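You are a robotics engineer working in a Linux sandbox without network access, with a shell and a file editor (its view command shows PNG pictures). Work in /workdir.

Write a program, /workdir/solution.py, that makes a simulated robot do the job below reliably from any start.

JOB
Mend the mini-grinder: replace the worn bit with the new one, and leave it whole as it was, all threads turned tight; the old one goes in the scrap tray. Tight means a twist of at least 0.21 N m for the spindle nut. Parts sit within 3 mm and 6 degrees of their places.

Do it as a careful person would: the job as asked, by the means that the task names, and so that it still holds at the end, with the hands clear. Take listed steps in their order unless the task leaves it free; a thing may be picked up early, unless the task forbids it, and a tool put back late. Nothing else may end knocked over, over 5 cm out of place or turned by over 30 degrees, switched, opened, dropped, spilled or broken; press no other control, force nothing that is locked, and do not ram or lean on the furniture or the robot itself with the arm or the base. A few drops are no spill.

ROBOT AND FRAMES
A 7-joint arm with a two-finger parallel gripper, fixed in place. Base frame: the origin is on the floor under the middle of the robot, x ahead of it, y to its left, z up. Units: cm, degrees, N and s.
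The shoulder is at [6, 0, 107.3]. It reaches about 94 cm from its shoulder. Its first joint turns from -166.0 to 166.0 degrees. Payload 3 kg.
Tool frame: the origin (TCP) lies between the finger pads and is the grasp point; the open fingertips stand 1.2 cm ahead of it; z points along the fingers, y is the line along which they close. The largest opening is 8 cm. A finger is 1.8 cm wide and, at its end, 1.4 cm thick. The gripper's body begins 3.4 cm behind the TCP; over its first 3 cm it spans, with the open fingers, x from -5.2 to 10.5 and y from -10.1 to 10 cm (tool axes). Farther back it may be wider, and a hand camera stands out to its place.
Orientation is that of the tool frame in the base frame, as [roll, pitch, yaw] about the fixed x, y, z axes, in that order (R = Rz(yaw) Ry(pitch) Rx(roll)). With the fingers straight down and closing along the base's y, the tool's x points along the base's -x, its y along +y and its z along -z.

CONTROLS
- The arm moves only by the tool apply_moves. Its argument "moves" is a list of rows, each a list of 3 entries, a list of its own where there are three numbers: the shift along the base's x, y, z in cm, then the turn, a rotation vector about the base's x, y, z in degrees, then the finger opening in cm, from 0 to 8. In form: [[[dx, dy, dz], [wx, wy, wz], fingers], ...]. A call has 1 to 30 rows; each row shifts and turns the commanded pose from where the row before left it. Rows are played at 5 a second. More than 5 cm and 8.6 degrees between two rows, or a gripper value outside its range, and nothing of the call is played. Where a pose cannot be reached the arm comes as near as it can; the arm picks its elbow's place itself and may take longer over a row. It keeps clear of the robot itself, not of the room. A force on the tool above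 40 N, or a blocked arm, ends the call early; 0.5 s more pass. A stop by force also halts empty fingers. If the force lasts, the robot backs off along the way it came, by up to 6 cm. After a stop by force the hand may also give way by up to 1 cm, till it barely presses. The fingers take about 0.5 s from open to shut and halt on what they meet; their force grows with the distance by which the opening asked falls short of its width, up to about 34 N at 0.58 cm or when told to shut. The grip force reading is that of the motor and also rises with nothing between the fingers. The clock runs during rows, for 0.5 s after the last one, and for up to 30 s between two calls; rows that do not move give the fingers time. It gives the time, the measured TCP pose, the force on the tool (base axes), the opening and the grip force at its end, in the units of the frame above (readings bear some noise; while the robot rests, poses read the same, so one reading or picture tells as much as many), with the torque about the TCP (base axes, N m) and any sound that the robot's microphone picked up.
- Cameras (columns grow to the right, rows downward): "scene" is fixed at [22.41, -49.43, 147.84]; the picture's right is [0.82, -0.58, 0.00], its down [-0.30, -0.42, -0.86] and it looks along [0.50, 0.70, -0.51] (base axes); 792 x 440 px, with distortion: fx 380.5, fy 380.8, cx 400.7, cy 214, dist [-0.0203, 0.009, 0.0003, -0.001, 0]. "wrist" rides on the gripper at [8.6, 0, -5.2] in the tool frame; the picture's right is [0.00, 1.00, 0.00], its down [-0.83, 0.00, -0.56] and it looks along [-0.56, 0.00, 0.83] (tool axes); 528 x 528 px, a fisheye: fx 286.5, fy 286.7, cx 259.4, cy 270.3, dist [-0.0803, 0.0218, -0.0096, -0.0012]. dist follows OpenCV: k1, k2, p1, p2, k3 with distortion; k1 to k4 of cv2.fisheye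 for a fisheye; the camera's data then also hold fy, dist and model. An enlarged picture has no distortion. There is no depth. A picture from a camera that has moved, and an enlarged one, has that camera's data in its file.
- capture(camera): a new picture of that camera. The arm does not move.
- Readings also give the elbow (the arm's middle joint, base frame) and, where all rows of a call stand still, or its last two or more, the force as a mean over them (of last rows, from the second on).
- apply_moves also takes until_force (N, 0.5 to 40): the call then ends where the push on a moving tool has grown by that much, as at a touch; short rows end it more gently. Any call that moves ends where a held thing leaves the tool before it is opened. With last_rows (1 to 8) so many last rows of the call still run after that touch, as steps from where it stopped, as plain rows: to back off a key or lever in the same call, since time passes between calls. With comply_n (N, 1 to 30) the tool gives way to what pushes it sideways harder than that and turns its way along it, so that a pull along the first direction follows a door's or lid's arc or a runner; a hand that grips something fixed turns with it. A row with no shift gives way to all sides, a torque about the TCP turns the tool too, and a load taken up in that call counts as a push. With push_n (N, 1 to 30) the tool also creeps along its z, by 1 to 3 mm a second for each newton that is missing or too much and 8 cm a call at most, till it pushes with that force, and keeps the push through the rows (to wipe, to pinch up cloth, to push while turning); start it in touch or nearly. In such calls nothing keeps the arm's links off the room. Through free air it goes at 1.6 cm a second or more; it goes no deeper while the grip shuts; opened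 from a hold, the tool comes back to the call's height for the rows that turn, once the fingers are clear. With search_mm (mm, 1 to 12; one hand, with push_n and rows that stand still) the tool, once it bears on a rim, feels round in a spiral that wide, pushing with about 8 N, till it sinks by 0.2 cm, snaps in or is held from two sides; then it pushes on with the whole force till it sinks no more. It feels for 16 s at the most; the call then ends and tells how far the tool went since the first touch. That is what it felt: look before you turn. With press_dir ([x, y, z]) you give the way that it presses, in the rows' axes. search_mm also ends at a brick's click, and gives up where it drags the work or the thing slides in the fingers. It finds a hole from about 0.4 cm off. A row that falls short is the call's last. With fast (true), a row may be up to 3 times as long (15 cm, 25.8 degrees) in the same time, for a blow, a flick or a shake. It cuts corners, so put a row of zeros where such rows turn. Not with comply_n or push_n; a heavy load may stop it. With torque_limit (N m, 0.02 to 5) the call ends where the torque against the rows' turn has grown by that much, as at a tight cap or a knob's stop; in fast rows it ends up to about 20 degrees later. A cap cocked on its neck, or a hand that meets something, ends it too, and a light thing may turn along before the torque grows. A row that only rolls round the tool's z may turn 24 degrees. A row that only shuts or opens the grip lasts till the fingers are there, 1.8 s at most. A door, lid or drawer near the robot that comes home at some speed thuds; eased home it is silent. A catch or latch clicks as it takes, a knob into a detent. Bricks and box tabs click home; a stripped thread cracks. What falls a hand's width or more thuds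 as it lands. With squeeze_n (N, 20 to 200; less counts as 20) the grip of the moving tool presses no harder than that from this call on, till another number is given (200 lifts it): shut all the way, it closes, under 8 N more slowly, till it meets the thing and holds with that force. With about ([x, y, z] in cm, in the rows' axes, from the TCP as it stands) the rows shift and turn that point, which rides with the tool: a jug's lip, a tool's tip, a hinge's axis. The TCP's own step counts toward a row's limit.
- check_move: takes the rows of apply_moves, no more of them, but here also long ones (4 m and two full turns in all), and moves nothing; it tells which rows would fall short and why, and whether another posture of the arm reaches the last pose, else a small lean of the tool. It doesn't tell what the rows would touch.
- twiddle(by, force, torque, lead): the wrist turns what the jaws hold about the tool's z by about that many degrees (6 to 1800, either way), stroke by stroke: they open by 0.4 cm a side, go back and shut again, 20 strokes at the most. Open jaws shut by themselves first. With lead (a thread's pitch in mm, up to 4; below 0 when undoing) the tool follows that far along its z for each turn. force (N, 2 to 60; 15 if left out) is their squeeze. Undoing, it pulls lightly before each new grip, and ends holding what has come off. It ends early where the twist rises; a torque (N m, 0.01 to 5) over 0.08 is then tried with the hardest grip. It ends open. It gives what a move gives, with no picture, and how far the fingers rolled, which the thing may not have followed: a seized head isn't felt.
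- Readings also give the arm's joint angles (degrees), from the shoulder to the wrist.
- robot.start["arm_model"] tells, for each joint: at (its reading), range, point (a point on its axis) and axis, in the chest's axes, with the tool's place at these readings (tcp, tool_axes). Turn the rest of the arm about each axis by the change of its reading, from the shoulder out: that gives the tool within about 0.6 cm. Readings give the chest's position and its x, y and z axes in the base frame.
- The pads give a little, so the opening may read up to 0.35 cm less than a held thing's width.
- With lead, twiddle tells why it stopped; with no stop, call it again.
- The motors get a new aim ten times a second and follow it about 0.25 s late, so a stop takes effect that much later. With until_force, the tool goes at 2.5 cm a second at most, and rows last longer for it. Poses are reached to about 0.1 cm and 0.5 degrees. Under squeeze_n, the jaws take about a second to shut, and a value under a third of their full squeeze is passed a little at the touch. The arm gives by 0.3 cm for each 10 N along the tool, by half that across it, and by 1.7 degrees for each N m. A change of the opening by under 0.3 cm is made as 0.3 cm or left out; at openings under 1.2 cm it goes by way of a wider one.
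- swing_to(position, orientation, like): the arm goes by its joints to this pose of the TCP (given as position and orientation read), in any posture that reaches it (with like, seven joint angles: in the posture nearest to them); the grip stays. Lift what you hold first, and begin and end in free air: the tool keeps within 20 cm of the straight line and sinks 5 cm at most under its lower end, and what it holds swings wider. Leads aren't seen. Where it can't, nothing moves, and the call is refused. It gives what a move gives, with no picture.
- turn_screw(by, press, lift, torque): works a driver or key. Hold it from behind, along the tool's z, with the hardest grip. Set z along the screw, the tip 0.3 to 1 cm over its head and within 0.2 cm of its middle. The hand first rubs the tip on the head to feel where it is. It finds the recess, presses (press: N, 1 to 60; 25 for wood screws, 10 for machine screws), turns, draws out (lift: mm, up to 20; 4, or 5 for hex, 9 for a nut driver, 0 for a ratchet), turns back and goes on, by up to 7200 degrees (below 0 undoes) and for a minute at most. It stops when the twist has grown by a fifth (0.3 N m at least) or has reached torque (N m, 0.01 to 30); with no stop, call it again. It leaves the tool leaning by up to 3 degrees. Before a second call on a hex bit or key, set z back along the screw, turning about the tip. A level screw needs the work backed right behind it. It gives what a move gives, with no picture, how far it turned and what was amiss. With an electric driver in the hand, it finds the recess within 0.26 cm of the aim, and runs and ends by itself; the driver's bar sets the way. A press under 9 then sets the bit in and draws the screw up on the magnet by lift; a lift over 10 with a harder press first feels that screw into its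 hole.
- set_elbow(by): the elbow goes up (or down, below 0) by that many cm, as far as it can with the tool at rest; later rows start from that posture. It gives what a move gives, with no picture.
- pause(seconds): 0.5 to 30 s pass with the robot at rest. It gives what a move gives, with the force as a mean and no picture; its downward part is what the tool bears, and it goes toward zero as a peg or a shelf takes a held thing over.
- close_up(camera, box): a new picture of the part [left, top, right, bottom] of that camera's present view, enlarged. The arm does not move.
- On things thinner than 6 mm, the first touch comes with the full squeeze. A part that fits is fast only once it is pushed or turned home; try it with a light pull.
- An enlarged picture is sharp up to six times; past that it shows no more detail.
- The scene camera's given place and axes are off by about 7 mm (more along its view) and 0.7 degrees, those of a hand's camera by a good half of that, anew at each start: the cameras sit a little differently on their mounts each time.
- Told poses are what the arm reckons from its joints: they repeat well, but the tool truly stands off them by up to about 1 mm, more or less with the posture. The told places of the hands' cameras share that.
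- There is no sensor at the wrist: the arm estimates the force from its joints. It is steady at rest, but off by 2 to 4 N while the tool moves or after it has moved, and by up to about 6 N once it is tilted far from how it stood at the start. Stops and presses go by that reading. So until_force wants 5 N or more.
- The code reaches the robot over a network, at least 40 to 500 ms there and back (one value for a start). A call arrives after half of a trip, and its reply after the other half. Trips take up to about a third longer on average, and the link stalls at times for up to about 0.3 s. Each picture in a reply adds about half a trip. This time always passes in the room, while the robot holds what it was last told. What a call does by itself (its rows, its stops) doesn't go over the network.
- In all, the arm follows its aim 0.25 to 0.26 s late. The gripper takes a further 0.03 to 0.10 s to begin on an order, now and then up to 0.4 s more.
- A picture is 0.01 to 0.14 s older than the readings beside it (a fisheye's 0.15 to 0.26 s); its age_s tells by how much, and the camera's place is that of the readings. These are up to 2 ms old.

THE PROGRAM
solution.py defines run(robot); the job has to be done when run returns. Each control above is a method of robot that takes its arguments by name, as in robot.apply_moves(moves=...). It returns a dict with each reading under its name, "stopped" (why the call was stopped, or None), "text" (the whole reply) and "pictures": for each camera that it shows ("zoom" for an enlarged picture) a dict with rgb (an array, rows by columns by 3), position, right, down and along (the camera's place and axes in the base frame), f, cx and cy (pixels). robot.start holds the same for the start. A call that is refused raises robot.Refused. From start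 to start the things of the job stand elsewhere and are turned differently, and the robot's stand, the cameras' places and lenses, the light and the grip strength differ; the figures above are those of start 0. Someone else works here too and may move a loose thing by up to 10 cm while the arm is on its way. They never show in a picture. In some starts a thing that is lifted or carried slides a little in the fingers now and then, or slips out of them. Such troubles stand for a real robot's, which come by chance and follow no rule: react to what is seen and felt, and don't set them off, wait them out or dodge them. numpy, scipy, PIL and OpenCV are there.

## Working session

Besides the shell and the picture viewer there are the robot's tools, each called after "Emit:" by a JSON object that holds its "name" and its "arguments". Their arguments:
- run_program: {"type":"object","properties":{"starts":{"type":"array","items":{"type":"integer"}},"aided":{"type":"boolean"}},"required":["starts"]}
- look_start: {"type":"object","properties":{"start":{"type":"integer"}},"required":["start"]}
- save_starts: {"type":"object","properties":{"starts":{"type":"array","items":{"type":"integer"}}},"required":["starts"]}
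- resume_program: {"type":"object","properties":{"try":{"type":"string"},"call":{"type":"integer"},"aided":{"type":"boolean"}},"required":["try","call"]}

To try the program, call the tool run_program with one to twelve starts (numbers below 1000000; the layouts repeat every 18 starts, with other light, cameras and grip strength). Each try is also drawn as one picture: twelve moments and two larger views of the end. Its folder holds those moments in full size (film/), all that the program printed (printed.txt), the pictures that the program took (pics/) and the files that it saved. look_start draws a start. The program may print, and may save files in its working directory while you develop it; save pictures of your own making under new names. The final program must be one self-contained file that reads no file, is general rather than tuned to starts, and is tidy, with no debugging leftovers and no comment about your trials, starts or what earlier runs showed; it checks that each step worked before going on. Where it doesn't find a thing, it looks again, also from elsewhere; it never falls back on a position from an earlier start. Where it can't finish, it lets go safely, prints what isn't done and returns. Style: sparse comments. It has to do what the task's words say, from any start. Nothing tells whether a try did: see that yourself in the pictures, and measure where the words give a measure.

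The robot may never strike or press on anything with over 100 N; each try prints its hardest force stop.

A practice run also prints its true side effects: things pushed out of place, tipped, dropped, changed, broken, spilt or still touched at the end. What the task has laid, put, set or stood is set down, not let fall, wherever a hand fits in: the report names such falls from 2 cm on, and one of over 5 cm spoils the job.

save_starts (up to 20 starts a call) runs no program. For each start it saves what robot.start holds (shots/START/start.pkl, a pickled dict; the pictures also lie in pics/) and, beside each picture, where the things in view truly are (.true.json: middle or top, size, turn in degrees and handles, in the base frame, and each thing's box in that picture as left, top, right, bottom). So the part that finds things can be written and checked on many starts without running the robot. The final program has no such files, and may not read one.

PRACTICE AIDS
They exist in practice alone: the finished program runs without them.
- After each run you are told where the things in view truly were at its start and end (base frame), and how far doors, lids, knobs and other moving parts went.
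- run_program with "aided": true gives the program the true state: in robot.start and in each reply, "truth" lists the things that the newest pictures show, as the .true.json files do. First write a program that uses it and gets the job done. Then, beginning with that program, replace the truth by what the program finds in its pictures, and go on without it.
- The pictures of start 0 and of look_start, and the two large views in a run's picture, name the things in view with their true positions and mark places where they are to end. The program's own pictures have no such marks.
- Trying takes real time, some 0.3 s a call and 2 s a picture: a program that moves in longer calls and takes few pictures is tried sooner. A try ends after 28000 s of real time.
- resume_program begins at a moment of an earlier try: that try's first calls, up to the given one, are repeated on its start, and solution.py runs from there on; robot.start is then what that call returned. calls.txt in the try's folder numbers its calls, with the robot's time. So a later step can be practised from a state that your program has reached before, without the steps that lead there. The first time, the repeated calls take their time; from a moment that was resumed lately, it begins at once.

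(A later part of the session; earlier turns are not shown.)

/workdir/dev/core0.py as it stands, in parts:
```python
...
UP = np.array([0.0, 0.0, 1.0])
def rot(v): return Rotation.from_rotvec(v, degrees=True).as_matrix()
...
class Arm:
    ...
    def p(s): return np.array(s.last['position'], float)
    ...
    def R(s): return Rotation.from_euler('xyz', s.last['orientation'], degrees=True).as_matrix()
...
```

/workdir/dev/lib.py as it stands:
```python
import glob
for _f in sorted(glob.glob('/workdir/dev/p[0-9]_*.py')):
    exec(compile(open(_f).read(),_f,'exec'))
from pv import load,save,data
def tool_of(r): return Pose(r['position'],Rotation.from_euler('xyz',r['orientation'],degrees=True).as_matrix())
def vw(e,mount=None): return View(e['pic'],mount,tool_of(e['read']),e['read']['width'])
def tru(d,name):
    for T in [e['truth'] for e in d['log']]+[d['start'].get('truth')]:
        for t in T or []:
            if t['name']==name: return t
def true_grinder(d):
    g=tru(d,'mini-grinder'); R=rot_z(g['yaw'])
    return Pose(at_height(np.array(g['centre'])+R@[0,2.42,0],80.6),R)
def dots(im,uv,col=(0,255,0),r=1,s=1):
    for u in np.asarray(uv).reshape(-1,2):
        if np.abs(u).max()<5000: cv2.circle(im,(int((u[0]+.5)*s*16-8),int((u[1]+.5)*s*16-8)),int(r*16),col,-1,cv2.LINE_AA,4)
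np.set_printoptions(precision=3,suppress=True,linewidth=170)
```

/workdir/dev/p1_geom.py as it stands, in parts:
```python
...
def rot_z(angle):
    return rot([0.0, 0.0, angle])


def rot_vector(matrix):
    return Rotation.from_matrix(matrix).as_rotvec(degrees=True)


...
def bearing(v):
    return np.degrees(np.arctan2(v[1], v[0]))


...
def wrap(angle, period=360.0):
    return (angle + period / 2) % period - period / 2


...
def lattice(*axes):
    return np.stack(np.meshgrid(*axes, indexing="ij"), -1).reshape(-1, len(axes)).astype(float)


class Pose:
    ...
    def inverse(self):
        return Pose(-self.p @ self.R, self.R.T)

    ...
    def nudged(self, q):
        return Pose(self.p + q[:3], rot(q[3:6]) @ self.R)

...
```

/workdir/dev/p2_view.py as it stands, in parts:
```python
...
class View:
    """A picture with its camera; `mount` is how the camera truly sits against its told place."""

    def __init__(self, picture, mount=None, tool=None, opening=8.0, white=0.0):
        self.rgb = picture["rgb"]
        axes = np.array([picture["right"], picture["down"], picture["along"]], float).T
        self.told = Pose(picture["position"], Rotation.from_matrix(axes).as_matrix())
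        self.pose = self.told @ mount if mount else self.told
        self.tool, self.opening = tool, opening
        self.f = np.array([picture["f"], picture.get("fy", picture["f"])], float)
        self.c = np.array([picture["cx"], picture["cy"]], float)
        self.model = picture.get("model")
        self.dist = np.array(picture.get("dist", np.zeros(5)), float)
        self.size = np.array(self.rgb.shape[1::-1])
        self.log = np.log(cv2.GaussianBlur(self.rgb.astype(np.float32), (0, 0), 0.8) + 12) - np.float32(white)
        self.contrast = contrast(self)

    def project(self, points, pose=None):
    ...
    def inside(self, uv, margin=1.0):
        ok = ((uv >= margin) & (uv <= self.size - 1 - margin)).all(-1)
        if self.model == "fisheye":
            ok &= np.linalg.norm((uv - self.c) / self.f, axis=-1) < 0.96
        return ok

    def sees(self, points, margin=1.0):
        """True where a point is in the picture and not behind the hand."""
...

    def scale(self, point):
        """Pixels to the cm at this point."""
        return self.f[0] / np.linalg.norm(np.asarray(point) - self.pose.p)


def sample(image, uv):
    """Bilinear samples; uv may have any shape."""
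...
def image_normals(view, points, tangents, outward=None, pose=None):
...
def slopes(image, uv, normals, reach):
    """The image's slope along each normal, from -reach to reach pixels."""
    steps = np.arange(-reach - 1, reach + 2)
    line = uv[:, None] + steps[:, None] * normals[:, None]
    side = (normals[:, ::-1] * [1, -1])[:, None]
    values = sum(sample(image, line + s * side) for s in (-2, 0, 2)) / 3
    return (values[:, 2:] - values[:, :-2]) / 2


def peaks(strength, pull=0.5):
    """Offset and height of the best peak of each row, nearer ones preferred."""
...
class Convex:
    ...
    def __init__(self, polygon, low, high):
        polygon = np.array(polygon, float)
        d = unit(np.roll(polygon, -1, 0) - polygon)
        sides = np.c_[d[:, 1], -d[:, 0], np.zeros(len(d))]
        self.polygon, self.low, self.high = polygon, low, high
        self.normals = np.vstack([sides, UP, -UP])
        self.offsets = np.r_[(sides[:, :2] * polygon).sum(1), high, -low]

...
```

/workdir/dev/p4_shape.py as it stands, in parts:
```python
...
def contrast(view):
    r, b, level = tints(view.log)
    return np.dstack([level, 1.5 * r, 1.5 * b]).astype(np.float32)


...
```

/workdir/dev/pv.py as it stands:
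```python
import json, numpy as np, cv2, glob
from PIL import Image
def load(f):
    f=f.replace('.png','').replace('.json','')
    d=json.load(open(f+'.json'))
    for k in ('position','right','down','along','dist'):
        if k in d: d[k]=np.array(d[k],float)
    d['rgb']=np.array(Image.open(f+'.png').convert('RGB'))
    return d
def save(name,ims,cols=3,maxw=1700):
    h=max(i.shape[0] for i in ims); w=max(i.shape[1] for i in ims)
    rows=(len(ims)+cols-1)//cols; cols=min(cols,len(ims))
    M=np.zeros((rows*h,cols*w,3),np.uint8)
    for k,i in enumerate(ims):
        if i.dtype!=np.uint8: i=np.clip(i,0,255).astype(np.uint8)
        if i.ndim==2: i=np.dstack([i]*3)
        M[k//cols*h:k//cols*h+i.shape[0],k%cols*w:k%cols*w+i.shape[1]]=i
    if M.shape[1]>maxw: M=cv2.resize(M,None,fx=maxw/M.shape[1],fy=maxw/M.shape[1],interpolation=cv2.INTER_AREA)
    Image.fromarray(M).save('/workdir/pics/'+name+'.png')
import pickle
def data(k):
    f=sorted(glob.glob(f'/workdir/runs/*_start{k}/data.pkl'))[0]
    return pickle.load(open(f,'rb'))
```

View /workdir/pics/m.png

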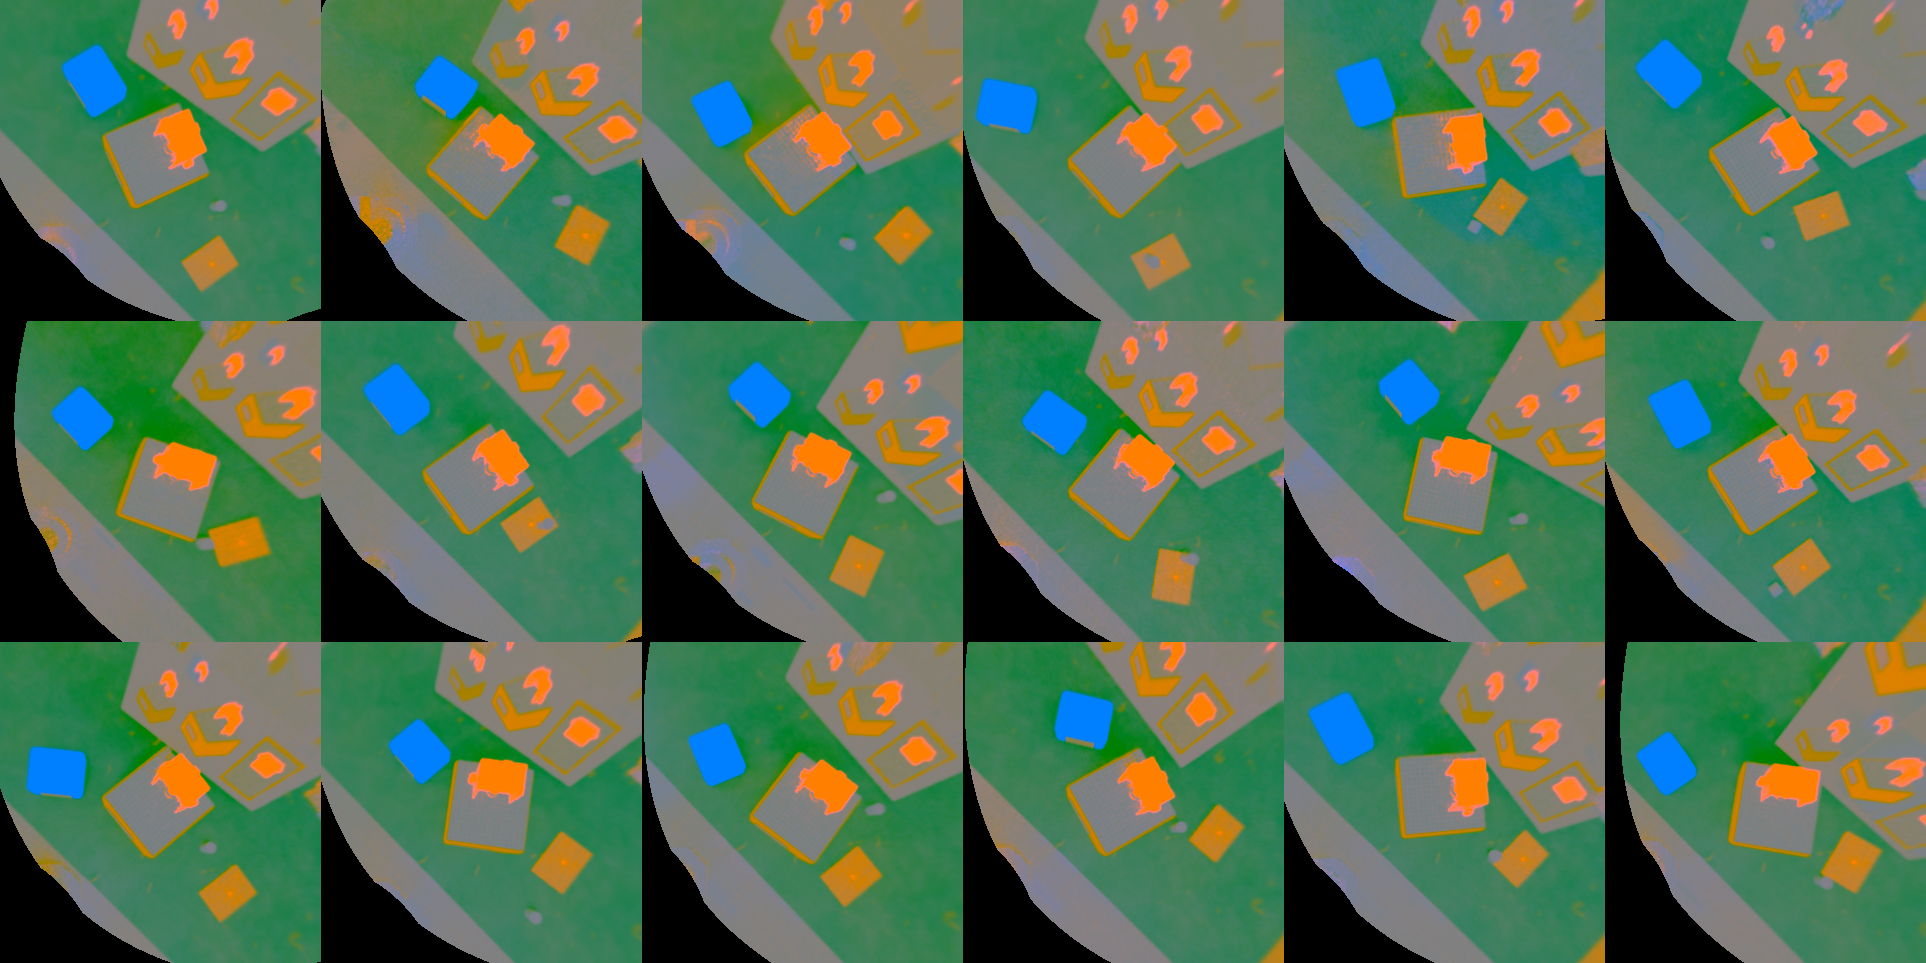

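```bash
cd /workdir/dev; mkdir -p old; cp p*.py old/; python3 - <<'E'
s=open('p2_view.py').read()
s=s.replace('''    def __init__(self, picture, mount=None, tool=None, opening=8.0, white=0.0):
        self.rgb = picture["rgb"]
''','''    def __init__(self, picture, mount=None, tool=None, opening=8.0, white=210.0):
''')
s=s.replace('''        self.size = np.array(self.rgb.shape[1::-1])
        self.log = np.log(cv2.GaussianBlur(self.rgb.astype(np.float32), (0, 0), 0.8) + 12) - np.float32(white)
        self.contrast = contrast(self)
''','''        self.size = np.array(picture["rgb"].shape[1::-1])
        self.image = (cv2.GaussianBlur(picture["rgb"].astype(np.float32), (0, 0), 0.8) + 12) / np.float32(white)
''')
s=s.replace('''    def scale(self, point):''','''    def colours(self, points):
        return sample(self.image, self.project(points))

    def scale(self, point):''')
s=s.replace('''    """The image's slope along each normal, from -reach to reach pixels."""''','''    """The image's slope along each normal, from -reach to reach pixels, as a share of its brightness there."""''')
s=s.replace('''    return (values[:, 2:] - values[:, :-2]) / 2
''','''    return (values[:, 2:] - values[:, :-2]) / (2 * values.mean((1, 2), keepdims=True))
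''')
open('p2_view.py','w').write(s)
s=open('lib.py').read()
s=s.replace("def vw(e,mount=None): return View(e['pic'],mount,tool_of(e['read']),e['read']['width'])","def vw(e,mount=None,white=210.):\n    v=View(e['pic'],mount,tool_of(e['read']),e['read']['width'],white); v.rgb=e['pic']['rgb']; return v")
s=s.replace("80.6)","80.5)")
open('lib.py','w').write(s)
E
cat > p25_colour.py <<'E'
E
rm p25_colour.py
cat >> p2_view.py <<'E'
# ---------------------------------------------------------------- colours, against the white of the grinder's grid

def ramp(x, zero, one):
    return np.clip((x - zero) / (one - zero), 0, 1)


def tints(rgb):
    """Warmth (red against blue), greenness and brightness, all logarithmic."""
    r, g, b = np.moveaxis(np.log(rgb), -1, 0)
    return r - b, g - (r + b) / 2, (r + g + b) / 3


def is_red(rgb):
    warm, green, _ = tints(rgb)
    return ramp(warm, 0.5, 0.9) * ramp(green, -0.1, -0.2)


def is_rust(rgb):
    warm, green, _ = tints(rgb)
    return ramp(warm, 0.55, 0.8) * ramp(green, -0.22, -0.14) * ramp(green, 0.25, 0.15)


def is_yellow(rgb):
    warm, green, _ = tints(rgb)
    return ramp(warm, 0.5, 0.8) * ramp(green, 0.15, 0.3)


def is_wood(rgb):
    warm, green, _ = tints(rgb)
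    return ramp(warm, 0.2, 0.35) * ramp(green, -0.18, -0.1) * ramp(green, 0.16, 0.08)


def is_blue(rgb):
    warm, green, _ = tints(rgb)
    return ramp(warm, -0.5, -0.8) * ramp(green, -0.1, 0.0)


def is_table(rgb):
    warm, green, _ = tints(rgb)
    return ramp(green, 0.05, 0.09) * ramp(np.abs(warm + 0.08), 0.55, 0.4)


def is_grey(rgb):
    warm, green, level = tints(rgb)
    return ramp(np.abs(green), 0.11, 0.06) * ramp(np.abs(warm), 0.4, 0.25) * ramp(level, -1.6, -1.2)


def is_black(rgb):
    warm, green, level = tints(rgb)
    return ramp(np.abs(green), 0.16, 0.08) * ramp(np.abs(warm), 0.5, 0.35) * ramp(level, -0.8, -1.2)


E
cat > p3_grid.py <<'E'
# ---------------------------------------------------------------- the grinder's grid

PITCH = np.array([0.9228, 0.9347])
CELLS = np.array([16, 17])
GRID_MIDDLE = np.array([0.0, -2.5])
RIB = 0.29
HALF_TURN = Pose(np.r_[2 * GRID_MIDDLE, 0], np.diag([-1.0, -1.0, 1.0]))


def grid_cells(extra=0):
    index = lattice(*(np.arange(-extra, n + extra) for n in CELLS))
    return np.c_[(index - (CELLS - 1) / 2) * PITCH + GRID_MIDDLE, np.zeros(len(index))]


def rib_edges(view, camera, reach, extra=0):
    """Measures each cell's two top edges that face away from the camera (given in the grinder's frame)."""
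    cells = grid_cells(extra)
    slant = np.tile((camera.p - cells) * [1, 1, 0] / camera.p[2], (2, 1))
    out = np.repeat(np.eye(3)[:2], len(cells), 0) * np.where(slant < 0, -1, 1)
    along = np.cross(UP, out)
    points = np.tile(cells, (2, 1)) + out * np.r_[PITCH - RIB, 0] / 2
    points -= along * np.clip((slant * along).sum(1, keepdims=True) * 0.12, -0.15, 0.15)
    uv, normals = image_normals(view, points, along, out, camera)
    offset, height = peaks(slopes(view.image, uv, normals, reach).mean(2))
    seen = (np.abs(slant).max(1) < 1.7) & view.sees((view.pose @ camera.inverse())(points), reach + 3)
    rib = sample(view.image, uv + normals * (offset[:, None] + 2))
    seen &= is_red(rib) < 0.5
    return points, uv + normals * offset[:, None], normals, seen, seen & (height > 0.04) & (np.ptp(np.log(rib), axis=1) < 0.5)


def fit_grid(view, grinder, spans=(0.3, 0.2, 0.12)):
    """The camera's pose in the grinder's frame, and how many rib edges agree with it."""
    camera, agree = grinder.inverse() @ view.pose, 0
    scale = view.scale(grinder.p)
    for span in spans:
        *edges, _, good = rib_edges(view, camera, max(2, round(span * scale)))
        points, uv, normals = (a[good] for a in edges)
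        if len(points) < 40:
            return camera, 0

        def misses(q):
            return ((view.project(points, camera @ Pose(q[:3], rot(q[3:]))) - uv) * normals).sum(1)

        fit = least_squares(misses, np.zeros(6), loss="cauchy", f_scale=0.3 + span * scale / 10, max_nfev=25)
        camera, agree = camera @ Pose(fit.x[:3], rot(fit.x[3:])), int((np.abs(fit.fun) < 0.8).sum())
    return camera, agree


def plan_points(middle, half, step):
    """The points of a level square; rows run along y, columns along x."""
    ticks = np.arange(-half, half + step / 2, step)
    return np.asarray(middle) + np.stack([*np.meshgrid(ticks, ticks), np.zeros((len(ticks),) * 2)], -1)


def grid_template(yaw, step):
    local = plan_points(np.zeros(3), 7.0, step)[..., :2] @ rot_z(yaw)[:2, :2]
    waves = np.cos(2 * np.pi * (local / PITCH + CELLS / 2)).sum(-1)
    return (waves * (np.abs(local) < 5.0).all(-1)).astype(np.float32)


def match_grid(view, middle, half, step=0.2):
    """Finds a patch of the grid's pattern on the level of `middle`, but for whole cells and quarter turns."""
    points = plan_points(middle, half, step)
    grey = tints(view.colours(points))[2]
    grey -= cv2.GaussianBlur(grey, (0, 0), 0.5 / step)
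    grey *= view.inside(view.project(points)) / np.sqrt(cv2.GaussianBlur(grey * grey, (0, 0), 0.7 / step) + 0.003)

    def match(yaw):
        template = grid_template(yaw, step)
        _, score, _, (col, row) = cv2.minMaxLoc(cv2.matchTemplate(grey.astype(np.float32), template, cv2.TM_CCORR))
        edge = len(template) // 2
        return score / (template ** 2).sum(), yaw, points[row + edge, col + edge]

    score, yaw, centre = max((match(yaw) for yaw in np.arange(0, 90, 1.5)), key=lambda m: m[0])
    return score, Pose(centre - rot_z(yaw) @ np.r_[GRID_MIDDLE, 0], rot_z(yaw))


def count_cells(view, camera, extra=7):
    """Where the grid's outline lies on a fitted lattice: a pose in the lattice's frame and its lead over the next."""
    reach = max(3, round(0.15 * view.scale((view.pose @ camera.inverse()).p)))
    _, _, _, seen, good = rib_edges(view, camera, reach, extra)
    vote = (1.5 * good.reshape(2, -1).all(0) - 0.5 * seen.reshape(2, -1).all(0)).reshape(CELLS + 2 * extra)
    found = []
    for quarter, shape in ((0, CELLS), (90, CELLS[::-1])):
        sums = np.lib.stride_tricks.sliding_window_view(vote, shape).sum((2, 3))
        for index in np.ndindex(sums.shape):
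            centre = (np.array(index) - extra + (shape - CELLS) / 2) * PITCH + GRID_MIDDLE
            found.append((sums[index], quarter, centre))
    found.sort(key=lambda f: -f[0])
    total, quarter, centre = found[0]
    return Pose(np.r_[centre, 0] - rot_z(quarter) @ np.r_[GRID_MIDDLE, 0], rot_z(quarter)), total - found[1][0]


def find_grid(view, middle, half=24.0):
    """The grinder's pose from one picture, but for half a turn, or None."""
    score, guess = match_grid(view, middle, half)
    if score < 0.25:
        return None
    camera, agree = fit_grid(view, guess)
    if agree < 80:
        return None
    outline, lead = count_cells(view, camera)
    view.dbg=(score,agree,lead)
    return view.pose @ camera.inverse() @ outline if lead >= 3 else None


def grid_white(view, grinder):
    cells = grid_cells()
    return np.median(view.colours(grinder(cells[cells[:, 1] < -4] + np.r_[PITCH / 2, 0])), 0)


def solve_mount(sightings, grinder):
    """The camera's mount and the grinder's pose that fit all (told camera pose, camera in the grinder's frame)."""
    level = Pose(grinder.p, rot_z(grinder.yaw))

    def misses(q):
        mount, pose = Pose(q[:3], rot(q[3:6])), level.nudged(q[6:])
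        seen = [told @ mount @ camera.inverse() for told, camera in sightings]
        rows = [np.r_[(s.p - pose.p) / 0.02, rot_vector(s.R @ pose.R.T) / 0.07] for s in seen]
        return np.r_[np.ravel(rows), q[:6] / 0.5, q[9:11] / 0.15]

    fit = least_squares(misses, np.zeros(12))
    scatter = 0.02 * np.abs(fit.fun[:-8].reshape(-1, 6)[:, :3]).max()
    return Pose(fit.x[:3], rot(fit.x[3:6])), level.nudged(fit.x[6:]), scatter


E
cat > t8.py <<'E'
from lib import *
for k in range(18,36):
    d=data(k); G=true_grinder(d); out=[]
    for j in range(8):
        v=vw(d['log'][j]); v.dbg=(0,0,0); H=find_grid(v,G.p)
        if H is not None and abs(wrap(H.yaw-G.yaw))>90: H=H@HALF_TURN
        out.append('%3d/%4.1f/%s'%(v.dbg[1],v.dbg[2],'---' if H is None else '%.1f'%np.linalg.norm((H.p-G.p)[:2])))
    print(k,*out)
G0=Pose([51.88,47.22,80.55],rot_z(-66))
for f in sorted(glob.glob('/workdir/runs/00[2356]_start0/pics/*.png')):
    if 'scene' in f: continue
    v=View(load(f)); v.dbg=None
    H=find_grid(v,G0.p,14)
    if H is not None and abs(wrap(H.yaw-G0.yaw))>90: H=H@HALF_TURN
    if v.dbg: print(f[14:17],f[-13:-4],'---' if H is None else G0.local(H.p).round(1),np.round(v.dbg,1),end='; ')
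E
python3 t8.py
```

```text
18 351/ 5.0/0.7 375/ 6.0/0.7 344/ 4.5/0.7 253/ 3.5/0.6 251/ 1.0/--- 313/ 3.0/0.7 328/ 9.0/0.5 223/ 2.0/---
19 333/ 5.5/0.4 360/ 7.5/0.6 316/ 0.0/--- 213/ 6.0/0.5 243/ 4.5/0.5 280/ 2.5/--- 279/ 0.5/--- 252/ 2.5/---
20 352/ 7.5/0.2 347/ 4.5/0.3 332/ 7.0/0.4 222/ 8.0/0.1 255/ 8.0/0.1 277/ 9.0/0.3 261/ 0.5/--- 243/ 0.5/---
21 380/ 5.5/0.5 327/ 4.0/0.4 316/ 3.5/0.5 269/ 8.5/0.5 279/ 1.5/--- 280/ 0.5/--- 285/ 6.5/0.5 212/ 1.0/---
22 367/ 4.5/4.7 389/ 5.5/0.6 292/ 1.5/--- 233/ 7.0/0.8 268/ 7.0/0.5 324/ 6.0/0.5 263/ 0.5/--- 241/ 1.0/---
23 335/ 6.0/0.5 327/ 3.0/4.4 310/ 0.0/--- 242/ 3.5/0.6 276/ 3.0/0.5 308/ 3.5/4.6 319/ 6.0/0.3 259/10.0/0.3
24 371/ 6.5/0.3 280/ 3.5/0.4 320/ 6.0/0.3 246/ 7.0/0.1 305/ 3.0/0.1 339/ 1.5/--- 280/ 0.5/--- 219/ 4.5/0.1
25 345/ 3.0/0.5 328/ 5.5/0.6 362/ 3.0/0.3 239/ 3.5/0.6 251/ 1.0/--- 264/ 0.5/--- 317/ 6.5/0.7 232/ 5.0/5.2
26 385/11.5/0.6 348/ 9.5/0.9 375/ 3.0/4.6 239/ 4.5/0.7 249/ 5.0/0.7 265/ 2.5/--- 288/ 0.5/--- 235/ 0.0/---
27 325/ 6.5/0.4 312/ 8.5/0.3 374/ 1.5/--- 228/ 5.5/0.4 266/ 3.0/0.3 291/ 3.5/5.7 282/ 4.5/0.3 242/ 0.5/---
28 307/ 3.0/0.2 336/ 8.0/0.3 368/ 1.0/--- 229/ 4.0/4.7 253/ 3.0/0.2 278/ 2.0/--- 290/ 1.0/--- 241/ 2.0/---
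29 331/ 7.5/0.4 331/ 3.5/0.4 343/ 0.0/--- 225/ 6.5/0.3 258/ 4.5/0.3 256/ 1.0/--- 266/ 3.0/0.4 265/10.0/0.3
30 371/ 4.5/0.5 328/ 2.5/--- 301/ 4.5/0.6 227/ 1.0/--- 240/ 0.5/--- 254/ 3.0/5.8 273/ 3.0/0.6 221/ 3.5/6.0
31 321/ 6.5/0.6 300/ 6.5/1.0 312/ 4.5/0.6 242/ 5.5/0.6 261/ 6.0/0.5 293/ 0.0/--- 289/ 2.0/--- 235/ 1.0/---
32 378/ 3.0/0.9 307/ 4.5/0.6 385/ 4.5/0.8 275/ 4.5/0.7 293/ 2.5/--- 270/ 2.0/--- 300/ 1.5/--- 223/ 2.0/---
33 378/ 6.5/0.6 330/ 7.5/0.6 325/ 1.5/--- 215/ 4.0/0.5 247/ 3.0/0.5 141/ 0.5/--- 294/ 5.5/0.6 221/ 1.5/---
34 313/ 3.5/3.9 310/ 5.5/0.6 317/ 6.0/0.7 282/ 6.5/0.7 274/ 1.5/--- 263/ 4.5/0.7 331/10.5/0.6 243/ 3.5/5.0
35 347/ 8.5/0.3 312/ 8.5/0.4 346/ 0.5/--- 221/ 8.5/0.3 303/10.5/0.2 282/ 1.0/--- 255/ 2.5/--- 256/ 1.0/---
002 /008_zoom [-0.4  0.2  0. ] [  0.7 280.    4. ]; 002 /011_zoom --- [  0.6 233.    0. ]; 002 /014_zoom --- [  0.4 168.    0. ]; 003 002_wrist [-0.2 -0.   0.3] [  0.8 313.   10.5]; 003 /003_zoom [-0.3 -0.1  0.4] [  0.7 332.    3. ]; 003 /004_zoom --- [  0.6 209.    2.5]; 003 /007_zoom --- [  0.6 233.    1. ]; 003 /009_zoom --- [  0.4 154.    0. ]; 003 /012_zoom [-0.3  0.  -0.1] [  0.6 217.    3.5]; 003 /014_zoom --- [  0.6 206.    1. ]; 003 /027_zoom [-0.3  0.  -0.1] [  0.7 279.    6.5]; 003 /036_zoom [-0.3  0.  -0.4] [  0.6 234.    6. ]; 003 /038_zoom [-0.3  0.1 -0.2] [  0.6 254.    3.5]; 003 /042_zoom --- [  0.6 201.    2. ]; 003 /045_zoom [ 0.2 -3.2 -0.2] [  0.5 250.    4. ]; 003 /049_zoom [ 0.1  0.2 -0.1] [  0.6 246.    8. ]; 003 /052_zoom [ 0.2  0.2 -0.1] [  0.6 244.    8. ]; 005 /035_zoom --- [  0.4 157.    0. ]; 005 /049_zoom --- [  0.6 228.    2. ]; 005 /057_zoom --- [  0.5 123.    0. ]; 005 /069_zoom --- [  0.6 245.    0. ]; 005 /072_zoom --- [  0.6 229.    0. ]; 005 /087_zoom --- [  0.4 110.    0. ]; 005 /089_zoom --- [  0.4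 112.    0. ]; 006 /091_zoom --- [ 0.4 90.   0. ]; 006 /097_zoom --- [  0.5 152.    0. ]; 006 /105_zoom --- [ 0.4 97.   0. ]; 006 /107_zoom --- [ 0.3 84.   0. ]; 
```

```bash
cd /workdir/dev; cat > t8.py <<'E'
from lib import *
ims=[]
for k,j in ((22,0),(21,4),(22,6),(23,5)):
    d=data(k); G=true_grinder(d); v=vw(d['log'][j])
    sc,g=match_grid(v,G.p,24); cam,_=fit_grid(v,g)
    P,uv,n,seen,good=rib_edges(v,cam,3,7)
    im=v.rgb.copy(); s=2
    if j==0: s=5
    im=cv2.resize(im,None,fx=s,fy=s,interpolation=cv2.INTER_CUBIC)
    dots(im,uv[good],(0,255,0),2.5,s); dots(im,uv[seen&~good],(255,0,255),2.5,s)
    if j==0: im=im[500:1556,800:1856]
    ims.append(im)
save('m',ims,2,1800)
E
python3 t8.py
```

```text
(no output)
```

View /workdir/pics/m.png

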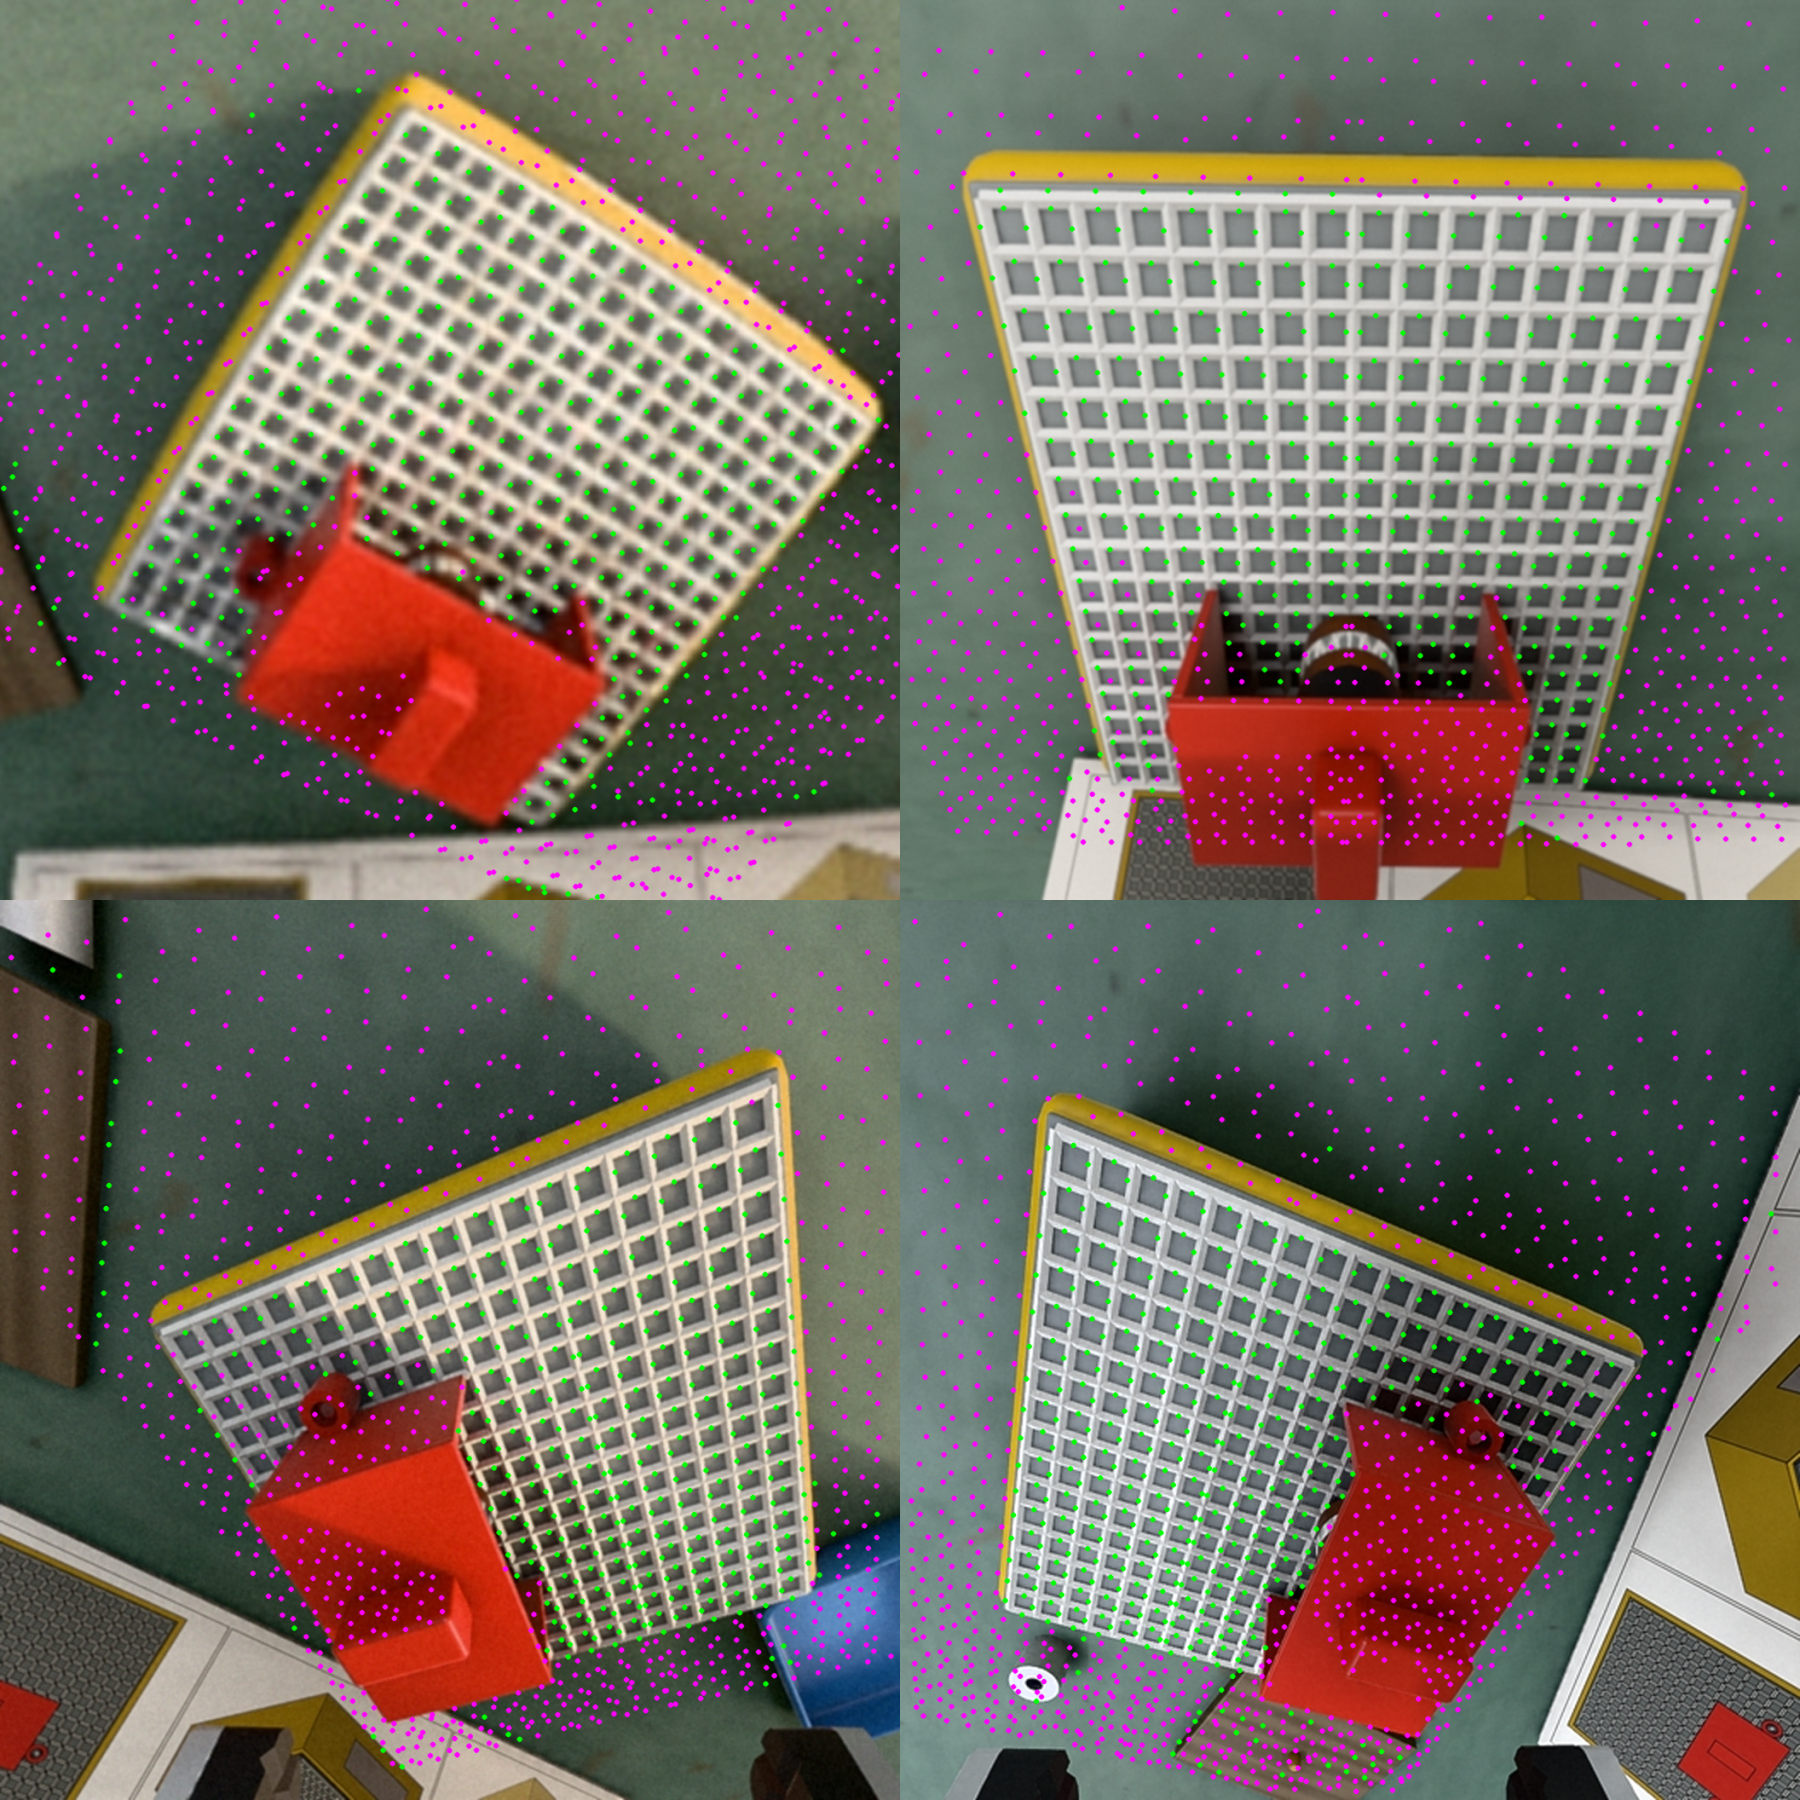

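```bash
cd /workdir/dev; python3 - <<'E'
s=open('p3_grid.py').read()
a=s.index('def count_cells'); b=s.index('def grid_white')
s=s[:a]+'''def count_cells(view, grinder, extra=7):
    """Shifts a pose that fits the grid's pattern by whole cells till its outline fits too, or gives None."""
    reach = max(3, round(0.15 * view.scale(grinder.p)))
    ribbed = rib_edges(view, grinder.inverse() @ view.pose, reach, extra)[3].reshape(2, -1).mean(0)
    cells = grinder(grid_cells(extra))
    colour = view.colours(cells)
    vote = ribbed - view.sees(cells) * np.maximum.reduce([f(colour) for f in (is_table, is_yellow, is_blue)])
    sums = np.lib.stride_tricks.sliding_window_view(vote.reshape(CELLS + 2 * extra), CELLS).sum((2, 3))
    second, best = np.sort(sums, axis=None)[-2:]
    view.dbg=(best,best-second)
    shift = (np.array(np.unravel_index(sums.argmax(), sums.shape)) - extra) * PITCH
    return grinder @ Pose(np.r_[shift, 0]) if best - second > 3 else None


def find_grid(view, middle, yaw=None, half=24.0):
    """The grinder's pose from one picture, or None. Without an expected yaw, the hood tells front from back."""
    score, centre, turn = match_grid(view, middle, half)
    if score < 0.25:
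        return None
    if yaw is None:
        around = plan_points(centre + 4 * UP, 12.0, 0.3).reshape(-1, 3)
        yaw = bearing(is_red(view.colours(around)) @ (around - centre)) - 90
    R = rot_z(yaw + wrap(turn - yaw, 90))
    camera, agree = fit_grid(view, Pose(centre - R @ np.r_[GRID_MIDDLE, 0], R) @ Pose(np.r_[CELLS % 2 * PITCH / 2, 0]))
    return count_cells(view, view.pose @ camera.inverse()) if agree >= 80 else None


'''+s[b:]
s=s.replace("np.cos(2 * np.pi * (local / PITCH + CELLS / 2)).sum(-1)","np.cos(2 * np.pi * local / PITCH.mean()).sum(-1)")
s=s.replace('''    score, yaw, centre = max((match(yaw) for yaw in np.arange(0, 90, 1.5)), key=lambda m: m[0])
    return score, Pose(centre - rot_z(yaw) @ np.r_[GRID_MIDDLE, 0], rot_z(yaw))
''','''    return max((match(yaw) for yaw in np.arange(0, 90, 1.5)), key=lambda m: m[0])
''')
s=s.replace("return score / (template ** 2).sum(), yaw, points[row + edge, col + edge]","return score / (template ** 2).sum(), points[row + edge, col + edge], yaw")
s=s.replace('''"""Finds a patch of the grid's pattern on the level of `middle`, but for whole cells and quarter turns."""''','''"""The score, a crossing of ribs and the turn (but for quarters) of the grid's pattern on the level of `middle`."""''')
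s=s.replace('''    seen &= is_red(rib) < 0.5
    return points, uv + normals * offset[:, None], normals, seen, seen & (height > 0.04) & (np.ptp(np.log(rib), axis=1) < 0.5)
''','''    return points, uv + normals * offset[:, None], normals, seen & (height > 0.04) & (np.ptp(np.log(rib), axis=1) < 0.5)
''')
s=s.replace("*edges, _, good = rib_edges","*edges, good = rib_edges")
s=s.replace("HALF_TURN = Pose(np.r_[2 * GRID_MIDDLE, 0], np.diag([-1.0, -1.0, 1.0]))\n","")
open('p3_grid.py','w').write(s)
E
cat > t8.py <<'E'
from lib import *
for k in range(18,36):
    d=data(k); G=true_grinder(d); out=[]
    for j in range(8):
        v=vw(d['log'][j]); v.dbg=(0,0); H=find_grid(v,G.p,None if j<3 else G.yaw+30)
        out.append('%3d/%4.1f/%s'%(v.dbg[0],v.dbg[1],'---' if H is None else '%.1f'%np.linalg.norm((H.p-G.p)[:2])))
    print(k,*out)
G0=Pose([51.88,47.22,80.55],rot_z(-66))
for f in sorted(glob.glob('/workdir/runs/00[2356]_start0/pics/*.png')):
    if 'scene' in f: continue
    v=View(load(f)); v.dbg=None
    H=find_grid(v,G0.p,-66,14)
    if v.dbg: print(f[14:17],f[-13:-4],'---' if H is None else G0.local(H.p).round(1),np.round(v.dbg,1),end='; ')
E
python3 t8.py
```

```text
18 207/ 5.1/0.7 202/ 3.5/0.6 194/ 5.1/0.8 208/ 8.5/0.7 206/ 8.6/0.7 193/ 3.0/--- 199/ 2.5/--- 205/ 8.5/0.6
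19 206/ 7.5/0.5 197/ 4.8/0.5 195/ 4.0/0.4 209/ 8.5/0.4 211/ 8.0/0.4 189/ 5.6/1.1 192/ 3.0/--- 206/ 8.5/0.2
20 203/ 6.5/0.2 198/ 4.0/0.3 190/ 4.0/0.3 206/ 8.5/0.2 198/ 4.0/0.2 193/ 2.5/--- 187/ 3.5/0.8 204/ 8.5/0.1
21 205/ 4.6/0.4 190/ 2.5/--- 189/ 2.0/--- 209/ 8.5/0.6 209/10.2/0.6 195/ 2.4/--- 194/ 2.5/--- 206/ 8.5/0.5
22 201/ 3.5/0.5 208/ 5.5/0.7 178/ 4.0/0.4 200/ 4.0/0.8 206/ 3.5/1.3 191/ 3.1/0.8 189/ 3.6/1.5 204/ 3.5/1.4
23 209/ 4.0/0.6 198/ 4.5/0.5 192/ 4.5/0.6 211/ 8.5/0.6 210/ 7.3/0.5 191/ 2.5/--- 196/ 3.0/--- 203/ 7.4/0.3
24 198/ 5.7/0.3 176/ 0.5/--- 203/ 3.8/0.4 209/ 8.5/0.1 210/ 7.4/0.1 193/ 5.0/1.1 193/ 3.8/0.8 206/ 8.5/0.2
25 203/ 5.1/0.4 199/ 4.5/0.6 197/ 4.5/0.4 207/ 8.5/0.6 207/ 8.2/0.7 191/ 2.9/--- 195/ 2.3/--- 205/ 8.5/0.5
26 208/ 8.0/0.6 199/ 6.2/0.7 208/ 4.5/0.6 206/ 7.4/0.7 209/ 8.3/0.7 187/ 5.0/0.7 192/ 2.5/--- 203/ 8.5/0.7
27 206/ 3.4/0.4 194/ 4.7/0.2 202/ 4.0/0.4 209/ 4.4/0.3 208/ 5.6/0.3 193/ 3.0/--- 191/ 2.0/--- 202/ 4.6/0.2
28 209/ 7.6/0.1 195/ 1.9/--- 210/ 4.0/0.3 212/ 7.4/0.1 210/ 4.5/0.2 195/ 4.2/0.9 195/ 3.5/1.2 206/ 6.1/0.2
29 209/ 6.5/0.4 204/ 4.0/0.4 198/ 4.0/0.3 206/ 7.2/0.3 208/ 9.1/0.3 194/ 5.0/0.9 194/ 3.5/1.2 203/ 6.6/0.3
30 206/ 2.0/--- 196/ 3.0/--- 195/ 4.5/0.6 207/ 5.4/0.4 206/ 5.3/0.5 191/ 3.5/1.2 189/ 2.0/--- 206/ 1.0/---
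31 206/ 8.2/0.6 187/ 0.5/--- 203/ 4.5/0.6 209/ 8.5/0.5 209/ 9.8/0.5 191/ 5.5/0.7 190/ 3.3/1.5 202/ 1.7/---
32 207/ 3.0/--- 194/ 4.5/0.7 209/ 4.0/0.8 210/ 8.5/0.7 208/ 6.2/0.7 188/ 3.7/1.6 192/ 3.9/0.2 204/ 7.4/0.7
33 202/ 7.5/0.7 197/ 4.5/0.6 199/ 5.6/0.6 208/ 8.5/0.5   0/ 0.0/--- 112/ 3.3/1.2 196/ 2.9/--- 205/ 8.5/0.1
34 201/ 4.5/0.7 206/ 3.5/0.5 190/ 1.5/--- 209/ 8.0/0.7 206/ 9.4/0.7 187/ 2.3/--- 199/ 2.2/--- 205/ 8.5/0.5
35 201/ 4.1/0.2 182/ 4.5/0.3 204/ 4.5/0.5 211/ 8.5/0.2 209/12.0/0.2 193/ 5.5/0.9 189/ 5.2/1.2 206/ 7.6/0.2
002 /008_zoom --- [160.6   0. ]; 002 /011_zoom --- [164.5   2. ]; 002 /014_zoom [ 0.3 -0.4 -0.2] [148.    8.8]; 003 002_wrist --- [205.   3.]; 003 /003_zoom --- [199.    2.1]; 003 /004_zoom --- [151.1   2.1]; 003 /007_zoom --- [162.   2.]; 003 /009_zoom [ 0.3 -0.4 -0.1] [140.5   9.2]; 003 /012_zoom --- [189.6   1.6]; 003 /014_zoom --- [178.5   2. ]; 003 /027_zoom --- [203.3   2.9]; 003 /036_zoom --- [138.5   0. ]; 003 /038_zoom --- [227.1   2.6]; 003 /042_zoom --- [211.1   2.4]; 003 /045_zoom [ 0.2 -0.4 -0.1] [227.4   5.8]; 003 /049_zoom --- [214.5   0.7]; 003 /052_zoom --- [218.    1.7]; 005 /035_zoom --- [109.1   1. ]; 005 /049_zoom [-0.4  1.  -0.1] [232.1   6.6]; 005 /057_zoom --- [79.8  0. ]; 005 /069_zoom [-0.3  1.  -0. ] [220.8   4.3]; 005 /072_zoom [-0.3  0.6 -0.2] [199.   4.]; 005 /087_zoom --- [84.3  0. ]; 005 /089_zoom --- [80.5  0. ]; 006 /091_zoom --- [68.2  0. ]; 006 /097_zoom --- [109.6   0. ]; 006 /105_zoom --- [75.  0.]; 006 /107_zoom --- [67.4  0. ]; 006 /110_zoom --- [65.8  0. ]; 006 /112_zoom --- [61.8  0. ]; 006 /118_zoom --- [45.  0.]; 
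```

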